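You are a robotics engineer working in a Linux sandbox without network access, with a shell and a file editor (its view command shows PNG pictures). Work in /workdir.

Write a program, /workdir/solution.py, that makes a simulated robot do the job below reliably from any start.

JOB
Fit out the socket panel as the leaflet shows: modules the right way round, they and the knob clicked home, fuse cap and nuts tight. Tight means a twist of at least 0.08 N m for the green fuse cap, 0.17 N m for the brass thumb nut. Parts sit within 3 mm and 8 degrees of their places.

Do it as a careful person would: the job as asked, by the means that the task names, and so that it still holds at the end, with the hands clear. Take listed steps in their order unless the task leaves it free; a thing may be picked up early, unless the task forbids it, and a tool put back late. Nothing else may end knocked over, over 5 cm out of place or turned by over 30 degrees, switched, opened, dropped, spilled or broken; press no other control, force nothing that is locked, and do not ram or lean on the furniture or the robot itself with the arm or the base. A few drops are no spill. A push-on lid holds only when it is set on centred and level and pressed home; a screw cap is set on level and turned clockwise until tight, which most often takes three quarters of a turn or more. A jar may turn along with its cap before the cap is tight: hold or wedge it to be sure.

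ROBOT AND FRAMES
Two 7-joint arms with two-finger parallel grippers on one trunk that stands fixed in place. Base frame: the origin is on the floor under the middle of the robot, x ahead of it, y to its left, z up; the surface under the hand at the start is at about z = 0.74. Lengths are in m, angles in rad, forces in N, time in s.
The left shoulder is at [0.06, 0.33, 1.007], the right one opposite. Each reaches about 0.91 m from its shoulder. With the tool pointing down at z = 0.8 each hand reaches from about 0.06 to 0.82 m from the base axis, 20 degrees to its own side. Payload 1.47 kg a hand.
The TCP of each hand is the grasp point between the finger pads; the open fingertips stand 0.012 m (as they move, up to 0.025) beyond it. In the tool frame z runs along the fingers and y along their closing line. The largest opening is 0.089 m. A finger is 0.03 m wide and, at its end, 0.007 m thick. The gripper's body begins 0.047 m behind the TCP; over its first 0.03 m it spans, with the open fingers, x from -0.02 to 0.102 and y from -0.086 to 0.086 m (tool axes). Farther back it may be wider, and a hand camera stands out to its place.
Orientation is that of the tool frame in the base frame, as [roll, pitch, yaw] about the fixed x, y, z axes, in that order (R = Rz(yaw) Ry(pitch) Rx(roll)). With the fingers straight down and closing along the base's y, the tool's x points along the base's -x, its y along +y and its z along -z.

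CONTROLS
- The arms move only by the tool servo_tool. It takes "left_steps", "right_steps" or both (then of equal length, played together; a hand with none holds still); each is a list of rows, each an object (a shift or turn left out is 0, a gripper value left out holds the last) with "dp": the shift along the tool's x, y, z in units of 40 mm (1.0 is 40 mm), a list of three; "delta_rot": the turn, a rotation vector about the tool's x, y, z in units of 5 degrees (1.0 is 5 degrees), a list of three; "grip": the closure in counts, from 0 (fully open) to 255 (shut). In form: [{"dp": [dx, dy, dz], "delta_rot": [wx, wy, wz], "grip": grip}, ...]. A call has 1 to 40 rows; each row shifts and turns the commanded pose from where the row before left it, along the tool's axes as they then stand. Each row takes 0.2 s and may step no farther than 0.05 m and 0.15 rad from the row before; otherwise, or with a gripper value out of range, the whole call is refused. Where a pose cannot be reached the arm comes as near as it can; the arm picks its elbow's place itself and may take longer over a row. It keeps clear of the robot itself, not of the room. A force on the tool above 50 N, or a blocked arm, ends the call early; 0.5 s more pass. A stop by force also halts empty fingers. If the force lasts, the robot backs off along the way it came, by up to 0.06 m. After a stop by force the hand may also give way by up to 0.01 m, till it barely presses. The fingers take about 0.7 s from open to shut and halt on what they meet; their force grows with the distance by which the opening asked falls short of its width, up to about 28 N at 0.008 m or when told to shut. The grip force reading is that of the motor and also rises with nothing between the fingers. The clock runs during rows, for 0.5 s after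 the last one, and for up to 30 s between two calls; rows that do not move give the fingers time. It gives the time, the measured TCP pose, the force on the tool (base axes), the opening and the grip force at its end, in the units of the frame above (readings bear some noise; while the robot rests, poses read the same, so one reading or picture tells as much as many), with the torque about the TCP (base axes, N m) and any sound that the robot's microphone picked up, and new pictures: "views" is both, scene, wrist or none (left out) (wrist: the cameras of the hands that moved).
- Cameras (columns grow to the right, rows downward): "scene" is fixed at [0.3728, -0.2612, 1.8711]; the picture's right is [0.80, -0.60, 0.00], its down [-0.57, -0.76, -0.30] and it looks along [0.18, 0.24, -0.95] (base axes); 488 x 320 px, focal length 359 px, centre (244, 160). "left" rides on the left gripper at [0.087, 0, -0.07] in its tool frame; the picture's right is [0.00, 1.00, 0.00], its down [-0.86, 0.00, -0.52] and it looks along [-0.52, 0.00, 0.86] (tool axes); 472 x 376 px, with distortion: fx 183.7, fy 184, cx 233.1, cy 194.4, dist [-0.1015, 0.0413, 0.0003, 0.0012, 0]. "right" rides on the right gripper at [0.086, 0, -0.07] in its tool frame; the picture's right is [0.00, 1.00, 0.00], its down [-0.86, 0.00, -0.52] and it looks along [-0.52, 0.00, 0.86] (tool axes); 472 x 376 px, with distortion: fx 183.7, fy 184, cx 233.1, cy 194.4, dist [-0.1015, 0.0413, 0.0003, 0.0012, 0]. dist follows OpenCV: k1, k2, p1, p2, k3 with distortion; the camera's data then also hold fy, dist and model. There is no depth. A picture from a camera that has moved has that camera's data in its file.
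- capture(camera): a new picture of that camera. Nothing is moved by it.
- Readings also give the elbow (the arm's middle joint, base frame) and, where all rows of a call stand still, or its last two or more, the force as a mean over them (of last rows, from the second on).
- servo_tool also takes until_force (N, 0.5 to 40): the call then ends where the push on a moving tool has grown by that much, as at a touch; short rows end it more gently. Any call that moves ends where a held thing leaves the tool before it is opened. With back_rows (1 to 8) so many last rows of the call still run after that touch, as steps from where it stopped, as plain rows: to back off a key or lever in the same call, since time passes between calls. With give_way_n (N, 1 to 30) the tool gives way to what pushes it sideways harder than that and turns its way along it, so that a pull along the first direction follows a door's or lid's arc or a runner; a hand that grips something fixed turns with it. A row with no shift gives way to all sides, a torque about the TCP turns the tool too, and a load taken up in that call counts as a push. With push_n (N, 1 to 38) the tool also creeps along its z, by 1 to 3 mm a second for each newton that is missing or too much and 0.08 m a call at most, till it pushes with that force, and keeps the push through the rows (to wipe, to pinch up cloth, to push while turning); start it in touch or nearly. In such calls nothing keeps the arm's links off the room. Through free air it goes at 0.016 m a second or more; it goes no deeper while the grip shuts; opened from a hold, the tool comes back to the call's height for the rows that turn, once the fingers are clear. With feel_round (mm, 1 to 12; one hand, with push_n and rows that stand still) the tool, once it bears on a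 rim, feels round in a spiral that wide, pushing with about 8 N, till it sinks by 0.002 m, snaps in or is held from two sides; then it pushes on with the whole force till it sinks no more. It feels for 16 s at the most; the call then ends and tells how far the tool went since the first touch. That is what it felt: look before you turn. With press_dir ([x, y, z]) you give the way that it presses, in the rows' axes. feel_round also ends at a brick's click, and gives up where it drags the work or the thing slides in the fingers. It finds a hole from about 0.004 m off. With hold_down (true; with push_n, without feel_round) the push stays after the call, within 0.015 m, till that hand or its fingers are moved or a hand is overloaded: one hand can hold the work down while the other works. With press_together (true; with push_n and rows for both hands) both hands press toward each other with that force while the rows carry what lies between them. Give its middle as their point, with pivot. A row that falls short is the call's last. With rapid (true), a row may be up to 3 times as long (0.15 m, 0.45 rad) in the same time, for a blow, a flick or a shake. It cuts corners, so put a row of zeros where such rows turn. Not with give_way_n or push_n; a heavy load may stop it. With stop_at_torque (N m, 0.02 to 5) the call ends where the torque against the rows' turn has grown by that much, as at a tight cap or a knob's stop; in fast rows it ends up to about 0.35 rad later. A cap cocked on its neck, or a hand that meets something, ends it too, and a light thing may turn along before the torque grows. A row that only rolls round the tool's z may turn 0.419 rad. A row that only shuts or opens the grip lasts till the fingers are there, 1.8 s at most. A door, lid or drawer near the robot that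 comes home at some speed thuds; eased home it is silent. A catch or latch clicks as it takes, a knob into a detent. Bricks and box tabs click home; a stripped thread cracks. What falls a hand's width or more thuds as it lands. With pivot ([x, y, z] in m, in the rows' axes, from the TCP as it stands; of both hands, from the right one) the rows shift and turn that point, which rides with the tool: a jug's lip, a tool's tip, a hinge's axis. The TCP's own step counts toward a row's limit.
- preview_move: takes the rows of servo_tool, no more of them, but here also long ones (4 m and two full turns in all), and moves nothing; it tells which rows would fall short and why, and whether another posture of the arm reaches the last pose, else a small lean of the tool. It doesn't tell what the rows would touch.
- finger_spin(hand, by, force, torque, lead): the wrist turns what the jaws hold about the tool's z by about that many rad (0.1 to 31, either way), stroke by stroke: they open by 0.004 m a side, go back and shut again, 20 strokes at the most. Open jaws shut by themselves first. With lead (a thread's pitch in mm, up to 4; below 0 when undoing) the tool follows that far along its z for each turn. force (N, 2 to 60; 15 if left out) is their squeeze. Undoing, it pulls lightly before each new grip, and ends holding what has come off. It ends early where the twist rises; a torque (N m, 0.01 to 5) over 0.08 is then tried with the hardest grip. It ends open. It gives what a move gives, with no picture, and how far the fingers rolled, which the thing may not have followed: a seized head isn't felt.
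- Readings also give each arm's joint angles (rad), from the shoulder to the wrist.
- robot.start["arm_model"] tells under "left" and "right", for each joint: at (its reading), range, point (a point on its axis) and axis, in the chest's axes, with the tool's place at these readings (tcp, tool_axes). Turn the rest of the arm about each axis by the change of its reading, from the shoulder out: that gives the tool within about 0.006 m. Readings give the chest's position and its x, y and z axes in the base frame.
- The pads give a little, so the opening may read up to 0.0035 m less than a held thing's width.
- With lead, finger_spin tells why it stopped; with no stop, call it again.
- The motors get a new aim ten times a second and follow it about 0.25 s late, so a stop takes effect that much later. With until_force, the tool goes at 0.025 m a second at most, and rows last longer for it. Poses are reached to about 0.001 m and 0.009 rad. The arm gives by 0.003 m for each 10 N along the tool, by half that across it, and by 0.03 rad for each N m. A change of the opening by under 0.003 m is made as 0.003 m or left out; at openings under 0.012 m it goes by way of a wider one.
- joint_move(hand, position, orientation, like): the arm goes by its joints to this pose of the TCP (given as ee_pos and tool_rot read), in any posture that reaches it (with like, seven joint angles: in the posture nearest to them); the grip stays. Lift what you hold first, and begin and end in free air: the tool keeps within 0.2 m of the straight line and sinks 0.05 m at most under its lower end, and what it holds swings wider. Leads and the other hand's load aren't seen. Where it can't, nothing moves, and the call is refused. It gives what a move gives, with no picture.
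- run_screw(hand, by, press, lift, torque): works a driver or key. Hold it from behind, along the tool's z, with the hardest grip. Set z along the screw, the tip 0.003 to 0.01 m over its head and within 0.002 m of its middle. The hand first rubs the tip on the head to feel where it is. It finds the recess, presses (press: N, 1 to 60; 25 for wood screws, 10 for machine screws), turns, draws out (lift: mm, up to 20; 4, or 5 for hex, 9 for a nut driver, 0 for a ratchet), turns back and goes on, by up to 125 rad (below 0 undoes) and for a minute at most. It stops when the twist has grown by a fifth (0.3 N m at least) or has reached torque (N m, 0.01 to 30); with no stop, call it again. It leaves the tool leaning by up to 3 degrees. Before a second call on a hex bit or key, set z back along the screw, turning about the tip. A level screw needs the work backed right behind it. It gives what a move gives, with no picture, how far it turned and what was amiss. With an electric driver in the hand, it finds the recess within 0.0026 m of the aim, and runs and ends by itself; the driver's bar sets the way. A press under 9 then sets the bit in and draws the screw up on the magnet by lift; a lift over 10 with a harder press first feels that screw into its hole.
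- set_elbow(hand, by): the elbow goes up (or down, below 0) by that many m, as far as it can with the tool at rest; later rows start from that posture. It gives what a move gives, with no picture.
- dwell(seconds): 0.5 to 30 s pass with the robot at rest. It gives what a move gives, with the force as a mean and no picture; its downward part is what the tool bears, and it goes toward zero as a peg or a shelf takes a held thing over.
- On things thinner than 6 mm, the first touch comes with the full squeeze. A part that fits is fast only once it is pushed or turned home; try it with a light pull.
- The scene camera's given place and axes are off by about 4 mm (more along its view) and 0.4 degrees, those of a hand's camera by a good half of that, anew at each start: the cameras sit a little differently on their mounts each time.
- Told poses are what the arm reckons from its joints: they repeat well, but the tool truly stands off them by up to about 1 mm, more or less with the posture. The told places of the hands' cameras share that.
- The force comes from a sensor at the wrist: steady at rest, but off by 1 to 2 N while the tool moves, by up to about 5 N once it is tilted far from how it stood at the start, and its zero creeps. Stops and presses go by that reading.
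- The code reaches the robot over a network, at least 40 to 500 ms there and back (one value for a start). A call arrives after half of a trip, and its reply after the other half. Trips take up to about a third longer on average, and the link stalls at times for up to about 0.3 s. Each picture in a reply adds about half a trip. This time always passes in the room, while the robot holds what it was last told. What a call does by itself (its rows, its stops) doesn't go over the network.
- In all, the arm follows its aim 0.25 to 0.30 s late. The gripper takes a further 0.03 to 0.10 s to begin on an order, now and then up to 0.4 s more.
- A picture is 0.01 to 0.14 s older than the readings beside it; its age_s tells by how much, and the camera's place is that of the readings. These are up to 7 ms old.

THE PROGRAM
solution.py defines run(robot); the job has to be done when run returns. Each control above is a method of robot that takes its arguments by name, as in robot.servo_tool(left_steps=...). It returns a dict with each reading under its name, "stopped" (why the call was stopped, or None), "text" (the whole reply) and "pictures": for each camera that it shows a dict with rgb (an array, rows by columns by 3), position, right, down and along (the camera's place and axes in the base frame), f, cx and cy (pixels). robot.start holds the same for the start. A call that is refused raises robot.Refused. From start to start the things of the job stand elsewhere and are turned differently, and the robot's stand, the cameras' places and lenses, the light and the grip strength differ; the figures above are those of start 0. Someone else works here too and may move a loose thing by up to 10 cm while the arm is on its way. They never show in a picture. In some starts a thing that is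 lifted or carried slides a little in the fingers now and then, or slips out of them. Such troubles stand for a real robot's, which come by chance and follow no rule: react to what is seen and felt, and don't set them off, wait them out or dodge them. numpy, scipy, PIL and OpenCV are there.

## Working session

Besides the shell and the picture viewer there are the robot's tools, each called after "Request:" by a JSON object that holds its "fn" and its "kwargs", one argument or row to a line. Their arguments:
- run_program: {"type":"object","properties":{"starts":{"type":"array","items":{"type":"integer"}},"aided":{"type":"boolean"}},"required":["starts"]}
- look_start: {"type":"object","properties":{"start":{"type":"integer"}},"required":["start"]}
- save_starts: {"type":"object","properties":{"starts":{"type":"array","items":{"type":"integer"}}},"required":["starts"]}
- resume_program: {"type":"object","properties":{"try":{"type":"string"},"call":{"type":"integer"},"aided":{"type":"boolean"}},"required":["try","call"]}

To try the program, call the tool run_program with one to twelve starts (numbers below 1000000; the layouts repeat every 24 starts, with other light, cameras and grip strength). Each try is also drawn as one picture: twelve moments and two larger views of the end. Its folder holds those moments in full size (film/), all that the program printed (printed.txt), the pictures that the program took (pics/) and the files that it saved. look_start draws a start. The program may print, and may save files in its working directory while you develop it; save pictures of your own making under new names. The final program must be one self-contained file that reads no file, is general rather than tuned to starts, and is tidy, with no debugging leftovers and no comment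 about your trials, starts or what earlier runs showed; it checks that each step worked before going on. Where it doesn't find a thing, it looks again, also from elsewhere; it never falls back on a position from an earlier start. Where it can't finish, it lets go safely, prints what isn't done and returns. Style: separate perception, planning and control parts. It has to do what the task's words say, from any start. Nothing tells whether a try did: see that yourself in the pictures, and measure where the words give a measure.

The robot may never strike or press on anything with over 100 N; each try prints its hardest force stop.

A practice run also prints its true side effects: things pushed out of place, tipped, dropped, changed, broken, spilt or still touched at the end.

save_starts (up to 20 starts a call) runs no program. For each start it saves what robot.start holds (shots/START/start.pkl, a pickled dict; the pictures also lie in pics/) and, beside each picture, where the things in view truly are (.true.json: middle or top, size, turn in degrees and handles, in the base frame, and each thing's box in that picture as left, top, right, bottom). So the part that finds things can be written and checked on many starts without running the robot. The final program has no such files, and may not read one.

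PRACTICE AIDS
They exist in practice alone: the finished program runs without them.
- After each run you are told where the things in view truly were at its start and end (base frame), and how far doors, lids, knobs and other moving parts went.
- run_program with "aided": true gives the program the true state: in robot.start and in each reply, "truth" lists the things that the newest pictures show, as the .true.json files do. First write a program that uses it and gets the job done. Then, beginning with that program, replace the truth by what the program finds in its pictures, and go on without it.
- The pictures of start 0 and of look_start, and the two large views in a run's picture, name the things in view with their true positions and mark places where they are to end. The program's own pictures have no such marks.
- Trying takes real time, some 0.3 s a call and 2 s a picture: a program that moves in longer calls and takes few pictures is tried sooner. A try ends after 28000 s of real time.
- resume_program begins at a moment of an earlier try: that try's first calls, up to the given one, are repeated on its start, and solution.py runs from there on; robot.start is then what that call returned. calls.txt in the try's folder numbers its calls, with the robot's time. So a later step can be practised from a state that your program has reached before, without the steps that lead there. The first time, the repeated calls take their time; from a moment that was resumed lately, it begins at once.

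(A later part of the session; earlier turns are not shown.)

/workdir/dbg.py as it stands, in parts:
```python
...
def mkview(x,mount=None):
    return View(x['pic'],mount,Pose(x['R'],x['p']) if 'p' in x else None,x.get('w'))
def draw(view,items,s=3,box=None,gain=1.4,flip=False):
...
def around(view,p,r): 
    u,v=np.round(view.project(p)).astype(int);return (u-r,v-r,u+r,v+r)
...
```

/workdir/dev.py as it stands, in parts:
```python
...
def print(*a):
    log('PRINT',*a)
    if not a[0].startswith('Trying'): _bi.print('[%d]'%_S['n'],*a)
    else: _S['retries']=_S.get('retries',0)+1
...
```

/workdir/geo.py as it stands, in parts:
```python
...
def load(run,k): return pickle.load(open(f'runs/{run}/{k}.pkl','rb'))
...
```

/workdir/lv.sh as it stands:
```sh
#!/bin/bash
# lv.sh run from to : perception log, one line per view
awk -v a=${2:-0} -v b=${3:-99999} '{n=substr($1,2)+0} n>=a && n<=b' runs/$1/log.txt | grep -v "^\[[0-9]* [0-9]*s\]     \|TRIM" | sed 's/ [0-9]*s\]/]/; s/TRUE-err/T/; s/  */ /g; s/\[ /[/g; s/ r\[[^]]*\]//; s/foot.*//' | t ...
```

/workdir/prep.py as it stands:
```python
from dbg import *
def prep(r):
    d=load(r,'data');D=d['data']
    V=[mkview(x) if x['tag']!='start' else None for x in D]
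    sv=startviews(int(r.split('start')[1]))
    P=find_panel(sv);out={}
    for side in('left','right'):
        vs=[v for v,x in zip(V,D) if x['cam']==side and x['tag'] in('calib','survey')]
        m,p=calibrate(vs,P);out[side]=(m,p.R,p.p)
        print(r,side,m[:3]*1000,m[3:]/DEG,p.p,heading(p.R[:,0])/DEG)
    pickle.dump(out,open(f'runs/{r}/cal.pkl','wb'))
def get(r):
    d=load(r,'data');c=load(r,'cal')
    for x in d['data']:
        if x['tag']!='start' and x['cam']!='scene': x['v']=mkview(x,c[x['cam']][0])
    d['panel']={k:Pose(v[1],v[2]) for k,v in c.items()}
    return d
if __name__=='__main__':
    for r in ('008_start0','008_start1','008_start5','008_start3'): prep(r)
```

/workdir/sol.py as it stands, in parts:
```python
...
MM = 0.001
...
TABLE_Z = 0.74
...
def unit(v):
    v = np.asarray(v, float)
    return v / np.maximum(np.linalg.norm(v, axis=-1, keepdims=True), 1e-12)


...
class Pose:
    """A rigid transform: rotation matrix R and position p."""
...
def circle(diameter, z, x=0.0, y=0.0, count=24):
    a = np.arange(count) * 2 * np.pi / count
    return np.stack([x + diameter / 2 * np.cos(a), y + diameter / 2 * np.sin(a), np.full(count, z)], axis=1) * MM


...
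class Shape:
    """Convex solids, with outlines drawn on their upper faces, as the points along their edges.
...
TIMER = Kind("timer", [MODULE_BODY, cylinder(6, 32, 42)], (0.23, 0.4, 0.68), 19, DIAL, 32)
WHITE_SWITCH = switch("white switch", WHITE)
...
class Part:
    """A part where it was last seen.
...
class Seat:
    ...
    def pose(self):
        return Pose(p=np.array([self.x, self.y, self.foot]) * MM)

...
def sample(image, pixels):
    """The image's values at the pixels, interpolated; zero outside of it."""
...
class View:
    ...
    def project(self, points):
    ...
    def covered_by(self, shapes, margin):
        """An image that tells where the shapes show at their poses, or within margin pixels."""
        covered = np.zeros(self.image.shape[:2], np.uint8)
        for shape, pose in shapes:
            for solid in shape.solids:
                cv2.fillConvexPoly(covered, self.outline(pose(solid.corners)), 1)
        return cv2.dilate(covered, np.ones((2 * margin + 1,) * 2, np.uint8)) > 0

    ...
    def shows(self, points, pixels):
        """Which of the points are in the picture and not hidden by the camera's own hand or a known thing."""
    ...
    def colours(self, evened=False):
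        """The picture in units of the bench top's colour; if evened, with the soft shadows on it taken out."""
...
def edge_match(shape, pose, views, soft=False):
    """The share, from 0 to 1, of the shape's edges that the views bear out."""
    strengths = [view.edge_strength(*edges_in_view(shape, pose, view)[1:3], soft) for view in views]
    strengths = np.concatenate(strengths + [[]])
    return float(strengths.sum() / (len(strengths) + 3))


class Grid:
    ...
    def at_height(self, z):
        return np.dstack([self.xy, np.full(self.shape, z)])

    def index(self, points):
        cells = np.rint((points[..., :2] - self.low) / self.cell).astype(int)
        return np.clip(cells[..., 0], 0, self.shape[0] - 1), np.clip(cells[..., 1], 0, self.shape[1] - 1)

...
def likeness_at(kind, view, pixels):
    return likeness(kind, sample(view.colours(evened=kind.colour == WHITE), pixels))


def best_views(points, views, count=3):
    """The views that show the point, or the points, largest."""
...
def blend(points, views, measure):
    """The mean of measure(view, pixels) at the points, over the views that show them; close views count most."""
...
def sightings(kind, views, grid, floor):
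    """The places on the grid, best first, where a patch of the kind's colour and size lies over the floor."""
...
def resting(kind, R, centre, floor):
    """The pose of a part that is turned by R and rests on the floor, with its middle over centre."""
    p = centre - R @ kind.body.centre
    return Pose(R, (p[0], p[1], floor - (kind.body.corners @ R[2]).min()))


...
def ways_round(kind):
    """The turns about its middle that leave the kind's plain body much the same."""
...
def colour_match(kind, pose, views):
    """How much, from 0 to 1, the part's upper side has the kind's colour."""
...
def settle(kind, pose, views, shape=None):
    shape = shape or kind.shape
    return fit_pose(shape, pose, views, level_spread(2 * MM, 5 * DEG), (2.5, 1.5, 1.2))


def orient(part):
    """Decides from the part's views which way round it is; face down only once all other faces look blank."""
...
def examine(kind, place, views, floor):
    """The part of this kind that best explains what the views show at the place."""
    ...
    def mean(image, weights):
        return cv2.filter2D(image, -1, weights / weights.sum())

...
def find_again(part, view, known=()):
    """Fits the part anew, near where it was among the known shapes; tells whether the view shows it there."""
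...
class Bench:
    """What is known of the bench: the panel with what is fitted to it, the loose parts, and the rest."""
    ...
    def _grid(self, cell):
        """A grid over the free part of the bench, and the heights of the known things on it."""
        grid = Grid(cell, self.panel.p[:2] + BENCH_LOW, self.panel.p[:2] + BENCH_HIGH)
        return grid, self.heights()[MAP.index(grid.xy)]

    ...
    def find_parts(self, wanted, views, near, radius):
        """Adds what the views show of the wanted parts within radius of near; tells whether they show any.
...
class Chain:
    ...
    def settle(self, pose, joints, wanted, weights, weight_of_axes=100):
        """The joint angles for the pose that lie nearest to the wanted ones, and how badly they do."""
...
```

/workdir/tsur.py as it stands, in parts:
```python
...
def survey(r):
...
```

View /workdir/v/a.png

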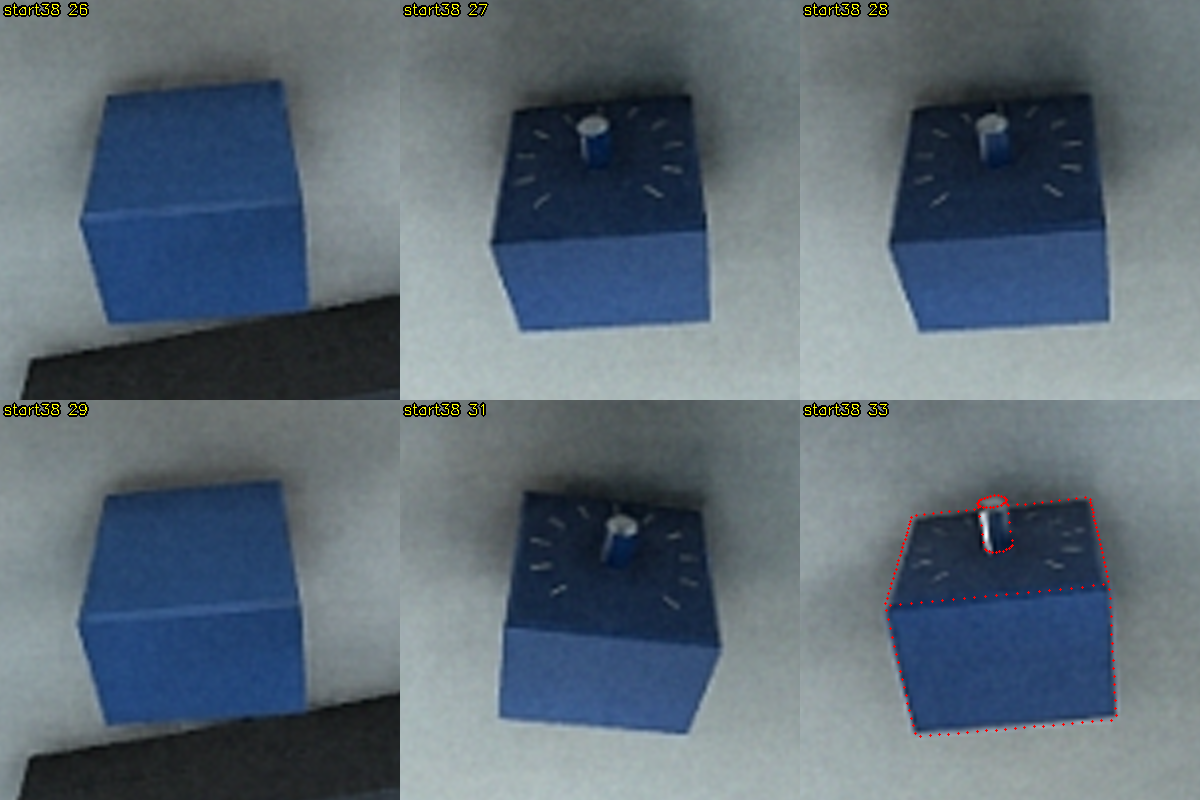

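```bash
cd /workdir && cat src/20_view.py; ./lv.sh 030_start41 300 420 | grep -v "^[0-9]* v [0-9]* [a-z]* *$" | head -30
```

```text
# ======================================================================================================
# Perception
# ======================================================================================================

HAND_ROW = 328  # below this row a hand camera sees only the gripper's body


def sample(image, pixels):
    """The image's values at the pixels, interpolated; zero outside of it."""
    flat = np.ascontiguousarray(pixels, np.float32).reshape(-1, 2)
    count = len(flat)
    padded = np.zeros((count // 1024 + 1, 1024, 2), np.float32)
    padded.reshape(-1, 2)[:count] = flat
    values = cv2.remap(image, padded, None, cv2.INTER_LINEAR).reshape(-1, *image.shape[2:])
    return values[:count].reshape(pixels.shape[:-1] + image.shape[2:])


class View:
    """A picture with its camera. The mount is the camera's error of place and axes, in its own frame."""

    def __init__(self, picture, mount=None, tool=None, opening=None):
        u, _, vt = np.linalg.svd(np.column_stack([picture[k] for k in ("right", "down", "along")]))
        self.told = Pose(u @ vt, picture["position"])
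        self.focal = np.array([picture["f"], picture.get("fy", picture["f"])], float)
        self.middle = np.array([picture["cx"], picture["cy"]], float) - 0.5
        self.dist = np.asarray(picture.get("dist", np.zeros(5)), float)
        self.image = np.asarray(picture["rgb"], np.float32)
        self.fingers = [] if tool is None else [(solid, tool) for solid in finger_solids(opening)]
        self.tool, self.screens = tool, self.fingers
        self.set_mount(np.zeros(6) if mount is None else mount)
        smooth = cv2.GaussianBlur(self.image, (0, 0), 0.6)
        self.slope_u = cv2.Scharr(smooth, -1, 1, 0) / 32
        self.slope_v = cv2.Scharr(smooth, -1, 0, 1) / 32
        self.noise = float(np.percentile(np.sqrt((self.slope_u ** 2 + self.slope_v ** 2).mean(axis=2)), 40))
        self._ridges = self._colours = self._open = None

    def set_mount(self, mount):
        self.pose = self.told * Pose(turn(mount[3:]), mount[:3])
        self.eye = self.pose.p

    def project(self, points):
        local = (np.asarray(points, float) - self.eye) @ self.pose.R
        depth = np.maximum(local[..., 2], 1e-3)
        x, y = np.clip(local[..., 0] / depth, -3, 3), np.clip(local[..., 1] / depth, -3, 3)
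        k1, k2, p1, p2, k3 = self.dist
        r2 = x * x + y * y
        radial = 1 + r2 * (k1 + r2 * (k2 + r2 * k3))
        bent = np.stack([x * radial + 2 * p1 * x * y + p2 * (r2 + 2 * x * x),
                         y * radial + 2 * p2 * x * y + p1 * (r2 + 2 * y * y)], axis=-1)
        return self.middle + self.focal * bent

    def outline(self, points):
        return cv2.convexHull(np.rint(self.project(points)).astype(np.int32))

    def covered_by(self, shapes, margin):
        """An image that tells where the shapes show at their poses, or within margin pixels."""
        covered = np.zeros(self.image.shape[:2], np.uint8)
        for shape, pose in shapes:
            for solid in shape.solids:
                cv2.fillConvexPoly(covered, self.outline(pose(solid.corners)), 1)
        return cv2.dilate(covered, np.ones((2 * margin + 1,) * 2, np.uint8)) > 0

    def pixel_size(self, points):
        return np.linalg.norm(points - self.eye, axis=-1) / self.focal[0]

    def inside(self, pixels, border=3):
        height, width = self.image.shape[:2]
        u, v = pixels[..., 0], pixels[..., 1]
        return (u > border) & (v > border) & (u < width - 1 - border) & (v < height - 1 - border)

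    def behind(self, shapes):
        """The same view, knowing that these shapes at their poses hide what lies behind them."""
        view = copy.copy(self)
        view.screens = self.screens + [(solid, pose) for shape, pose in shapes for solid in shape.solids]
        return view

    def shows(self, points, pixels):
        """Which of the points are in the picture and not hidden by the camera's own hand or a known thing."""
        shown = self.inside(pixels)
        if self.tool is not None:
            shown &= pixels[..., 1] < HAND_ROW
        for solid, pose in self.screens:
            back = pose.inverse()
            shown &= ~solid.hides(back(points), back(self.eye))
        return shown

    def open_area(self):
        """An image that is 1 where the camera's own hand does not cover the picture."""
        if self._open is None:
            self._open = np.ones(self.image.shape[:2], np.float32)
            if self.tool is not None:
                self._open[HAND_ROW:] = 0
                for solid, pose in self.fingers:
                    cv2.fillConvexPoly(self._open, self.outline(pose(solid.corners)), 0)
                self._open = cv2.erode(self._open, np.ones((13, 13), np.uint8))
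        return self._open

    def colours(self, evened=False):
        """The picture in units of the bench top's colour; if evened, with the soft shadows on it taken out."""
        if self._colours is None:
            pixels = self.project(Grid(15 * MM, (0.3, -0.45), (0.85, 0.5)).at_height(TABLE_Z))
            values = sample(self.image, pixels)[sample(self.open_area(), pixels) > 0.99]
            if len(values) < 20:
                values = self.image[::8, ::8].reshape(-1, 3)
            low, high = np.percentile(values.mean(axis=1), [55, 90])
            bench = np.median(values[(values.mean(axis=1) >= low) & (values.mean(axis=1) <= high)], axis=0)
            colours = self.image / np.maximum(bench, 1)
            light = colours.mean(axis=2)
            bare = (np.ptp(colours, axis=2) < 0.13 * light) & (light > 0.6) & (light < 1.12) & (self.open_area() > 0)
            share, shade = (cv2.GaussianBlur(np.float32(a), (0, 0), 20) for a in (bare, bare * light))
            self._colours = colours, (share + 0.1) / (shade + 0.095)
        colours, gain = self._colours
        return colours * gain[..., None] if evened else colours

    def ridges(self, soft):
        """The structure tensor of the picture, scaled to about 1 on the crest of every clear edge."""
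        if self._ridges is None:
            u, v = self.slope_u, self.slope_v
            tensor = np.dstack([(u * u).mean(axis=2), (u * v).mean(axis=2), (v * v).mean(axis=2)])
            peak = cv2.dilate(tensor[..., 0] + tensor[..., 2], np.ones((3, 3), np.uint8))
            tensor /= (peak + (2.2 * self.noise) ** 2)[..., None]
            self._ridges = tensor, cv2.GaussianBlur(tensor, (0, 0), 0.8)
        return self._ridges[soft]

    def edge_strength(self, pixels, normals, soft=False):
        tensor = sample(self.ridges(soft), pixels)
        a, b = normals[..., 0], normals[..., 1]
        return tensor[..., 0] * a * a + 2 * tensor[..., 1] * a * b + tensor[..., 2] * b * b

    def nearest_edges(self, pixels, normals, shade, reach):
        """For each pixel, how far along its normal the best fitting edge lies, and how clear that is."""
        steps = np.arange(-np.ceil(2 * reach) - 1, np.ceil(2 * reach) + 2) / 2
        line = pixels[:, None] + steps[:, None] * normals[:, None]
        slope = (sample(self.slope_u, line) * normals[:, None, :1]
                 + sample(self.slope_v, line) * normals[:, None, 1:])
        size = np.sqrt((slope ** 2).mean(axis=2))
        size[slope.mean(axis=2) * shade[:, None] < 0] = 0
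        before, here, after = size[:, :-2], size[:, 1:-1], size[:, 2:]
        clear = here ** 2 / (here ** 2 + (3 * self.noise) ** 2) * ((here >= before) & (here > after))
        merit = clear * (here / (here.max(axis=1, keepdims=True) + 1e-6)) ** 0.3
        merit *= np.exp(-0.5 * (steps[1:-1] / reach) ** 2)
        pick = np.arange(len(pixels)), merit.argmax(axis=1)
        curve = np.minimum(before[pick] - 2 * here[pick] + after[pick], -1e-6)
        offset = steps[1:-1][pick[1]] + np.clip(0.25 * (before[pick] - after[pick]) / curve, -0.25, 0.25)
        return offset, clear[pick]


def edges_in_view(shape, pose, view):
    """The shape's edge points that the view shows: their places, pixels, normals in the picture and shades."""
    index = shape.seen_from(pose.inverse()(view.eye))
    points = pose(shape.points[index])
    pixels = view.project(points)
    shown = view.shows(points, pixels)
    index, points, pixels = index[shown], points[shown], pixels[shown]
    along = unit(view.project(points + 0.2 * MM * shape.along[index] @ pose.R.T) - pixels)
    return points, pixels, np.stack([along[:, 1], -along[:, 0]], axis=1), shape.shade[index]


def slide_search(shape, pose, views, radius, step=2 * MM, ways=(EX, EY)):
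    """Slides the pose along the ways, by up to radius; gives the best match of edges and the pose where it is."""
    shifts = np.mgrid[(slice(-radius, radius + 1e-6, step),) * len(ways)].reshape(len(ways), -1).T
    shifts = shifts[np.linalg.norm(shifts, axis=1) <= radius * 1.1]
    total, count = np.zeros(len(shifts)), 3
    for view in views:
        points, pixels, normals, _ = edges_in_view(shape, pose, view)
        if len(points):
            rate = np.stack([view.project(points + MM * way) - pixels for way in ways]) / MM
            total += view.edge_strength(pixels + np.tensordot(shifts, rate, 1), normals, soft=True).sum(axis=1)
            count += len(points)
    return total.max() / count, pose.shifted(shifts[total.argmax()] @ np.array(ways))


def fit_pose(shape, pose, views, spread, reaches=(3, 2, 1.5, 1.2), axes=np.eye(3)):
    """Moves the pose until the shape's edges lie on those of the views.

    spread is how far the pose may be off, in three shifts and three turns along the given axes.
    """
    moved = np.zeros(6)
    for reach in reaches:
        centre = pose(shape.centre)
        matrix, vector = np.diag(1 / np.square(spread)), -moved / np.square(spread)
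        for view in views:
            points, pixels, normals, shade = edges_in_view(shape, pose, view)
            if len(points) == 0:
                continue
            offset, clear = view.nearest_edges(pixels, normals, shade, reach)
            rate = np.stack([((view.project(points + 0.1 * MM * axis) - pixels) * normals).sum(axis=1)
                             for axis in axes.T], axis=1) / (0.1 * MM)
            rate = np.hstack([rate, np.cross((points - centre) @ axes, rate)])
            weight = clear / (1 + (offset / (0.5 * reach)) ** 2) ** 2
            matrix = matrix + rate.T @ (rate * weight[:, None])
            vector = vector + rate.T @ (weight * offset)
        step = np.linalg.solve(matrix, vector)
        moved += step
        pose = pose.turned(turn(axes @ step[3:]), centre).shifted(axes @ step[:3])
    return pose


def edge_match(shape, pose, views, soft=False):
    """The share, from 0 to 1, of the shape's edges that the views bear out."""
    strengths = [view.edge_strength(*edges_in_view(shape, pose, view)[1:3], soft) for view in views]
    strengths = np.concatenate(strengths + [[]])
    return float(strengths.sum() / (len(strengths) + 3))


300 v 53 left POSTURE-DIFF [-52. 0. -0. 130. -0. 35. 0.] 
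315 v 60 right SEARCHED white switch [('0.34', '', array([655.8, 716. , 756. ]), '')] PRINT Trying again: the white switch is not where it was. 
320 v 61 left AGAIN False 0.09/0.11 d[0. 0. 0.]  
332 v 64 left SEARCHED white switch [('0.36', '', array([573. , 537.6, 751. ]), '')] PRINT Trying again: the white switch is not where it was. 
337 v 65 left AGAIN False 0.10/0.11 d[0. 0. 0.]  
348 v 68 left PERCHES [('0.17', array([804., 324., 756.])), ('0.16', array([630., 279., 751.])), ('0.13', array([785., 372., 751.])), ('0.12', array([805., 398., 773.]))] 
358 v 71 left PERCHED 0.09 [798.7 320.9 763.9] tilt 130  
365 v 74 left PERCHED 0.07 [639.4 276.1 756.3] tilt 116  
373 v 77 left PERCHED 0.08 [791.3 377.3 752.5] tilt 18  
387 v 84 left POSTURE-DIFF [-49. -4. -0. 134. -0. 34. 0.] 
402 v 91 right SEARCHED white switch [('0.33', '', array([655.5, 725.3, 755.5]), '')] PRINT Trying again: the white switch is not where it was. 
406 v 92 left AGAIN False 0.07/0.21 d[0. 0. 0.]  
414 v 95 left PERCHES [('0.14', array([747., 378., 756.])), ('0.11', array([782., 426., 755.])), ('0.08', array([700., 335., 755.])), ('0.05', array([746., 441., 756.]))] 
```

```bash
cd /workdir && grep SURVEY runs/030_start41/log.txt | cut -c1-1100; grep "SEARCHED\|=====" runs/030_start41/log.txt | sed -n '6,22p' | cut -c1-170;  ./lv.sh 030_start41 660 720 | grep -v "^[0-9]* v [0-9]* [a-z]* *$"; echo; grep SURVEY runs/030_start40/log.txt | cut -c150-1100; ./lv.sh 030_start40 200 240 | grep -v "^[0-9]* v [0-9]* [a-z]* *$"; cat tsur.py
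```

```text
[34 59s] SURVEY [562.8  20.4 740. ] [(array([-0.8, -2.1, -2.3]), array([-0.2, -0.2,  0.2])), (array([0.9, 1. , 1.3]), array([ 0.1, -0. ,  0.1]))] 20 [('wide plate', '0.64', 78, 2), ('fuse cap', '0.59', 76, 40), ('thumb nut', '0.58', 74, -23), ('timer knob', '0.56', 70, -40), ('thumb nut', '0.55', 74, -28), ('socket', '0.54', 49, -26), ('narrow plate', '0.52', 70, 2), ('socket', '0.51', 44, -33), ('white switch', '0.51', 44, 20), ('pilot light', '0.49uL', 82, 40), ('thumb nut', '0.49', 80, -31), ('socket', '0.49', 60, -30), ('red switch', '0.47uL', 66, 30), ('thumb nut', '0.46', 85, -31), ('timer', '0.45', 68, -31), ('white switch', '0.43uL', 36, 37), ('charger', '0.42', 55, -41), ('fuse stand', '0.42', 78, 29), ('white switch', '0.42', 58, 31), ('white switch', '0.37u', 85, 3)]
[146 294s] ===== the white switch at -142 mm in the narrow row real 1271
[168 333s] ===== the white switch at -86 mm in the narrow row real 1300
[193 375s] ===== the white switch at -28 mm in the narrow row real 1335
[240 460s] ===== the white switch at 28 mm in the narrow row real 1403
[315 631s] SEARCHED white switch  [('0.34', '', array([655.8, 716. , 756. ]), '')]
[332 669s] SEARCHED white switch  [('0.36', '', array([573. , 537.6, 751. ]), '')]
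[402 817s] SEARCHED white switch  [('0.33', '', array([655.5, 725.3, 755.5]), '')]
[487 998s] SEARCHED white switch  []
[517 1051s] SEARCHED white switch  [('0.33', '', array([657.1, 720.4, 756. ]), '')]
[529 1077s] SEARCHED white switch  [('0.33', '', array([600.9, 543.3, 751. ]), '')]
[594 1213s] SEARCHED white switch  [('0.33', '', array([660.9, 721.1, 751. ]), '')]
[670 1373s] SEARCHED white switch  []
[722 1491s] SEARCHED white switch  []
[773 1615s] SEARCHED white switch  []
[802 1672s] SEARCHED white switch  [('0.46', '', array([473.2, 324.5, 755.5]), 'TRUE-err [1.2 0.5 0.4] yaw -107.0 tilt 0 foot 0.74')]
[825 1718s] ===== the pilot light at 86 mm in the narrow row real 2391
[895 1843s] ===== the red switch at 142 mm in the narrow row real 2502

662 v 199 left PERCHED 0.10 [821.5 415.1 747.5] tilt 88 T [1.5 14. -1.4] yaw -169.0 tilt 90  
670 v 202 left PERCHED 0.08 [644.2 330.6 747.2] tilt 133  SEARCHED white switch PRINT Trying again: the white switch is not where it was. 
700 v 216 right PERCHES [('0.27', array([603., -3., 797.])), ('0.24', array([603., 47., 797.])), ('0.24', array([606., -54., 797.])), ('0.23', array([586., -70., 801.]))] 
707 v 219 left PERCHED 0.22 [597.7 -10. 786.8] tilt 127 T [2.1 -3.5 15.6] yaw -90.0 tilt 0  
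715 v 222 left PERCHED 0.25 [596.6 50.3 786.7] tilt 60 T [0.4 3. 17.7] yaw -90.0 tilt 0  

20 [('wide plate', '0.66', 77, -4), ('narrow plate', '0.66', 69, -4), ('fuse cap', '0.60', 73, 30), ('white switch', '0.59uL', 48, 18), ('thumb nut', '0.57', 72, -37), ('socket', '0.57', 53, -37), ('thumb nut', '0.56', 84, -34), ('timer', '0.56', 67, -28), ('pilot light', '0.56uL', 87, 29), ('timer knob', '0.55', 59, -53), ('white switch', '0.55uL', 51, 33), ('fuse stand', '0.54', 73, 20), ('socket', '0.54', 42, -33), ('socket', '0.53', 46, -40), ('white switch', '0.53', 39, 16), ('white switch', '0.52', 52, 24), ('red switch', '0.52', 67, 21), ('thumb nut', '0.51', 76, -32), ('charger', '0.48', 61, -45), ('thumb nut', '0.47', 84, -44)]
POSTURE-DIFF [43. 1. 0. 143. -0. 36. -77.] 
209 v 30 left HELD 0.44 tool d [-0. 0.1 0. ] r [0. 0. 0.] T [-0.5 -0.2 0.1] yaw 60.0 tilt 0  PLAN right (343.3 39.7 784.3 tw150 ln-0) w22/36 -> (529.3 -165.2 798.3 tw0 ln0) SEATS 0.04 
217 v 31 right AGAIN False 0.09/0.33 d[0. 0. 0.]  
228 v 34 left SEARCHED white switch [('0.55', '', array([519.3, 337.6, 751. ]), 'T [0.1 0. -0. ] yaw -71.0 tilt 90  PRINT Trying again: the white switch is not where it was. PLAN right (436.0 51.9 784.3 tw147 ln0) w22/36 -> (529.3
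233 v 35 right AGAIN True 0.62/0.53 d[1.4 -0.5 -0. ] T [1.4 -0.5 0.4] yaw 58.0 tilt 0  
from prep import *
import time,sys,glob,json,os
NM={'socket':'socket','charger':'charger','timer':'timer module','white switch':'white switch','red switch':'red','pilot light':'pilot','timer knob':'knob','fuse stand':'cartridge','fuse cap':'cap','thumb nut':'nut','narrow plate':'narrow','wide plate':'wide'}
def survey(r):
    if r.startswith('008'):
        d=get(r);return [x['v'] for x in d['data'] if x['tag'] in('calib','survey')],d['panel']['left'],d['truth']
    X=[load(r,'v%03d'%k) for k in range(12 if r[:3]<'028' else 14)];m={}
    for k in range(14,400):
        if len(m)==2 or not os.path.exists(f'runs/{r}/v{k:03d}.pkl'): break
        x=load(r,'v%03d'%k);m[x['cam']]=x['mount'];P=Pose(*x['panel'])
    if not m: P=Pose(*X[-1]['panel'])
    for side in SIDES:
        if side not in m: m[side],P=calibrate([mkview(x) for x in X if x['cam']==side],P)
    T={}
    for x in X:
        for t in x['truth']: T[tuple(np.round(t['centre'],2))]=t
    return [mkview(x,m[x['cam']]) for x in X],P,list(T.values())
if __name__=='__main__':
  for r in sys.argv[1:]:
    vs,P,T=survey(r);b=Bench(P);t0=time.time();b.find_parts(dict(PARTS),vs,P.p,1.5);out=[]
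    for p in b.loose:
        t=[t for t in T if NM[p.kind.name] in t['name'] and np.linalg.norm(np.array(t['centre'][:2])-p.centre[:2])<.006]
        bad=''
        if not t: bad='?'
        elif p.kind not in PLATES and p.kind is not FUSE_STAND:
            t=t[0];dirv=p.pose.R[:,2] if t['tilt']>45 else -p.pose.R[:,1]
            if (t['tilt']<45)!=p.upright or (not(p.kind.round and p.upright) and abs(wrap(heading(dirv)-t['yaw']*DEG))>6*DEG): bad='!!' if p.sure else '~'
        out.append('%s%.2f%s'%(p.kind.name[:2]+p.kind.name[-1],p.match,bad))
    print(r,len(b.loose),'%.0fs'%(time.time()-t0),' '.join(out),'MISSING',[k.name for k in PARTS if len(b.of_kind(k))<PARTS[k]])
```

```bash
cd /workdir && cat > t18.py <<'EOF'
from tsur import *
vs,P,T=survey('030_start41');b=Bench(P);grid,h=b._grid(2.5*MM)
c=np.array([.472,.324,.757])
S=sightings(WHITE_SWITCH,vs,grid,TABLE_Z);print(len(S),[(i,s) for i,s in enumerate(S) if np.linalg.norm((s-c)[:2])<.03])
p=examine(WHITE_SWITCH,c,vs,TABLE_Z);near=best_views(c,vs);print(p.match,p.centre,edge_match(p.kind.body,p.pose,near),colour_match(p.kind,p.pose,near))
pts=grid.at_height(TABLE_Z+.7*.031);sh=blend(pts,vs,lambda v,px:likeness_at(WHITE_SWITCH,v,px))
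im=cv2.cvtColor(np.uint8(sh*255),cv2.COLOR_GRAY2BGR)
for s in S[:60]:
    i,k=grid.index(s);cv2.circle(im,(int(k),int(i)),3,(0,0,255),1)
im=cv2.resize(im[::-1,::-1],(1200,600))
ims=[cv2.resize(draw(v,[],s=200/50,box=around(v,c,50),gain=170/np.percentile(v.image,85)),(400,400)) for v in near]
cv2.imwrite('v/a.png',np.vstack([im,np.hstack(ims)]))
EOF
python3 t18.py
```

```text
215 [(36, array([0.4678, 0.3279, 0.7617]))]
0.41637141869279143 [0.4734 0.3248 0.7555] 0.487087485677575 0.7307147550482854
```

View /workdir/v/a.png

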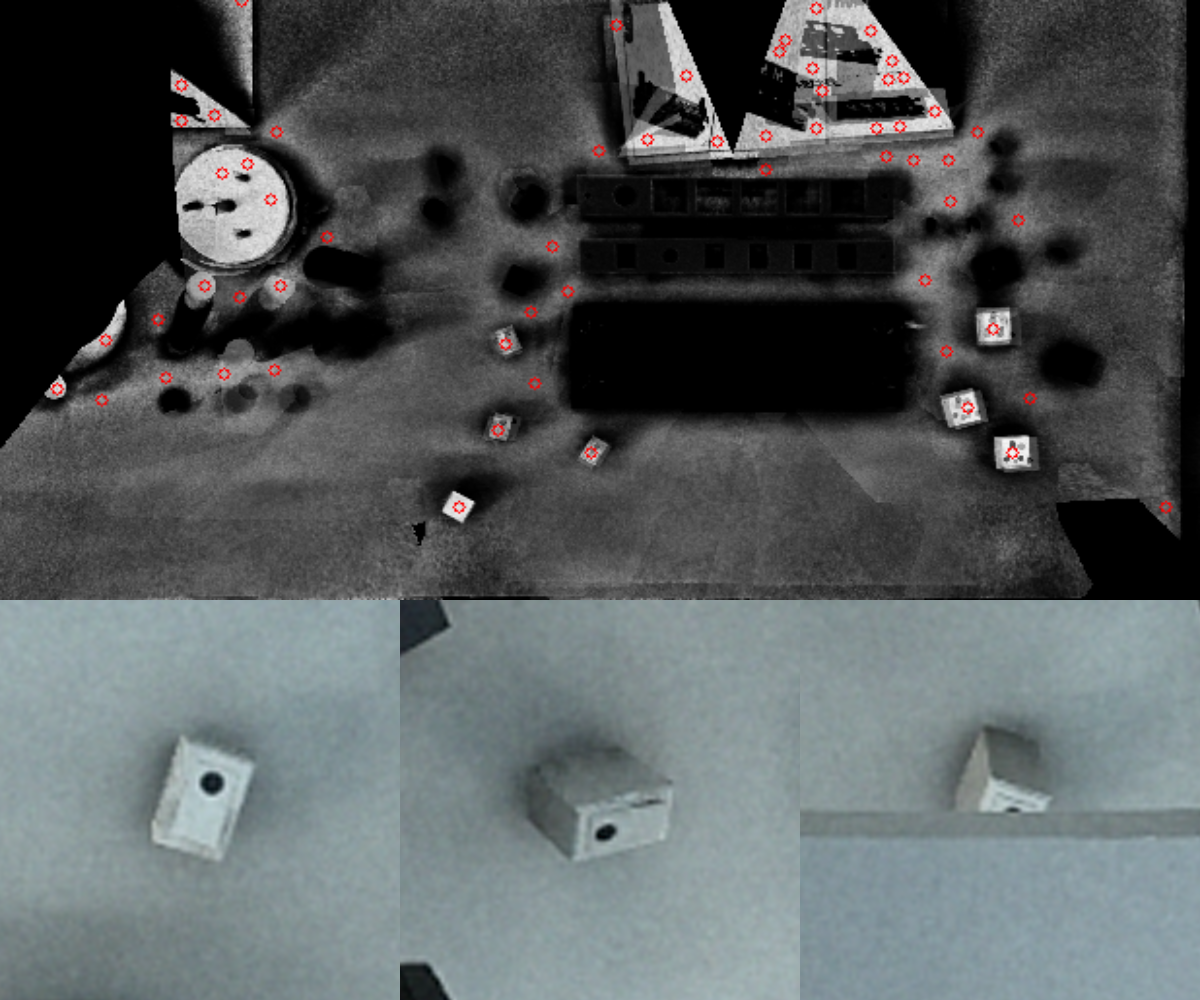

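```bash
cd /workdir && cat > t18.py <<'EOF'
from tsur import *
import sol
vs,P,T=survey('030_start41');b=Bench(P)
ex=sol.examine
def e2(kind,place,views,floor):
    p=ex(kind,place,views,floor)
    if p and p.match>.2:
        q=Part(kind,p.pose,views=p.views);orient(q);print(place,'%.2f'%p.match,p.centre,q.sure,q.upright)
    return p
sol.examine=e2
b.find_parts({WHITE_SWITCH:4},vs,P.p,1.5)
EOF
python3 t18.py
```

```text
[0.8553 0.1354 0.7617] 0.25 [0.855  0.1367 0.7555] False False
[ 0.9378 -0.1946  0.7617] 0.31 [ 0.9306 -0.199   0.7555] False False
[0.3653 0.3779 0.7617] 0.43 [0.3664 0.3792 0.751 ] False False
[ 0.4378 -0.3346  0.7617] 0.26 [ 0.4468 -0.3429  0.7555] False False
[ 0.6028 -0.3096  0.7617] 0.29 [ 0.61   -0.2999  0.7555] False False
[ 0.8928 -0.2346  0.7617] 0.27 [ 0.8839 -0.239   0.751 ] False False
[0.8528 0.0454 0.7617] 0.37 [0.8574 0.0379 0.7555] False True
[ 0.4978 -0.2771  0.7617] 0.32 [ 0.5056 -0.2776  0.7555] False False
[ 0.8728 -0.1896  0.7617] 0.21 [ 0.8697 -0.1838  0.7555] False False
[0.5828 0.3179 0.7617] 0.42 [0.5852 0.3151 0.7555] True True
[0.4678 0.3279 0.7617] 0.35 [0.4733 0.3247 0.7555] True True
[0.4378 0.2079 0.7617] 0.51 [0.4413 0.2047 0.7555] True True
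```

```bash
cd /workdir && cat > t19.py <<'EOF'
from st import *
import sol
def fe(kind,pose,view,ch,floor,shift,hide,hp=0):
    xy = np.mgrid[-20:21, -20:21].reshape(2, -1).T
    xy = xy[(np.abs(xy) <= kind.size[:2] / MM / 2 - 2.5).all(axis=1)]
    pattern = sum(shade * np.clip(0.5 + (size / 2 - np.linalg.norm(xy - (x, y), axis=1)) / 2.5, 0, 1) for x, y, size, shade in kind.marks)
    points = pose(np.c_[xy, np.full(len(xy), kind.face)] * MM)
    middle=points.mean(0);facing = unit(view.eye - middle) @ pose.R[:, 2]
    pixels = view.project(points);shown = view.shows(points, pixels)
    if facing<.3 or shown.mean()<.8: return np.nan
    if hide: shown&=sample(np.float32(view.covered_by([(Shape(kind.solids[1:]),pose)],2)),pixels)==0
    im=np.ascontiguousarray(view.colours()[...,ch]);best=-1
    for d in ([(0,0)] if not shift else [(a,b) for a in(-.8,0,.8) for b in(-.8,0,.8)]):
        wanted,seen=pattern[shown],sample(im,pixels[shown]+d)
        best=max(best,np.cov(wanted, seen)[0, 1] / wanted.std() / np.hypot(seen.std(), floor(seen)))
    return best
for k in (26,27,28,31,32,33,39,40,41,42,43):
    x=load('030_start38','v%03d'%k);v=mkview(x,x['mount']);n,R,p=[l for l in x['loose'] if l[0]=='timer'][0];part=Part(TIMER,Pose(R,p))
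    find_again(part,v)
    poses=[settle(TIMER,resting(TIMER,part.pose.R@Q,part.centre,TABLE_Z),[v]) for Q in ways_round(TIMER)]
    out=[]
    for a in ((1,lambda s:.025,0,0),(1,lambda s:.025,0,1),(1,lambda s:.008+.017*s.mean(),0,1),(0,lambda s:.008+.017*s.mean(),0,1),(0,lambda s:.008+.017*s.mean(),1,1)):
        e=np.array([fe(TIMER,q,v,*a) for q in poses]);out.append(e[~np.isnan(e)].round(2))
    print(k,*out)
EOF
python3 t19.py
```

```text
26 [ 0.14 -0.07 -0.02 -0.  ] [ 0.11 -0.05  0.02  0.09] [ 0.13 -0.06  0.02  0.1 ] [ 0.15 -0.02  0.05  0.1 ] [ 0.15 -0.    0.09  0.14]
27 [0.12 0.15 0.06 0.01] [0.24 0.22 0.04 0.04] [0.28 0.25 0.05 0.04] [ 0.31  0.36  0.03 -0.01] [0.51 0.67 0.07 0.06]
28 [ 0.08  0.15  0.06 -0.  ] [0.22 0.25 0.05 0.03] [0.25 0.28 0.06 0.03] [ 0.3   0.41  0.05 -0.01] [0.51 0.69 0.1  0.06]
31 [0.13 0.15 0.02 0.06] [0.27 0.23 0.04 0.03] [0.3  0.27 0.04 0.04] [0.33 0.38 0.02 0.03] [0.53 0.71 0.08 0.09]
32 [0.12 0.15 0.01 0.05] [0.26 0.24 0.03 0.02] [0.29 0.27 0.04 0.02] [0.35 0.39 0.02 0.  ] [0.54 0.69 0.08 0.08]
33 [ 0.09 -0.    0.08  0.03] [ 0.39  0.05  0.06 -0.04] [ 0.46  0.06  0.08 -0.04] [ 0.45  0.12  0.04 -0.06] [0.46 0.56 0.13 0.05]
39 [-0.02  0.03  0.09  0.3 ] [0.01 0.07 0.17 0.46] [0.01 0.08 0.18 0.48] [0.   0.04 0.19 0.63] [0.08 0.12 0.45 0.83]
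40 [ 0.14  0.3   0.04 -0.02] [ 0.24  0.4   0.06 -0.01] [ 0.26  0.42  0.06 -0.01] [ 0.27  0.52  0.02 -0.02] [0.53 0.83 0.09 0.06]
41 [0.14 0.24 0.09 0.05] [ 0.32  0.26  0.09 -0.07] [ 0.34  0.27  0.1  -0.08] [ 0.37  0.38  0.07 -0.07] [ 0.52  0.8   0.15 -0.  ]
42 [0.15 0.24 0.05 0.08] [ 0.27  0.33 -0.    0.04] [ 0.29  0.35 -0.    0.04] [ 0.32  0.47 -0.02  0.07] [0.53 0.85 0.08 0.13]
43 [0.36 0.06 0.2  0.  ] [ 0.44  0.    0.13 -0.07] [ 0.47  0.    0.14 -0.08] [ 0.49  0.08  0.13 -0.07] [0.5  0.66 0.21 0.04]
```

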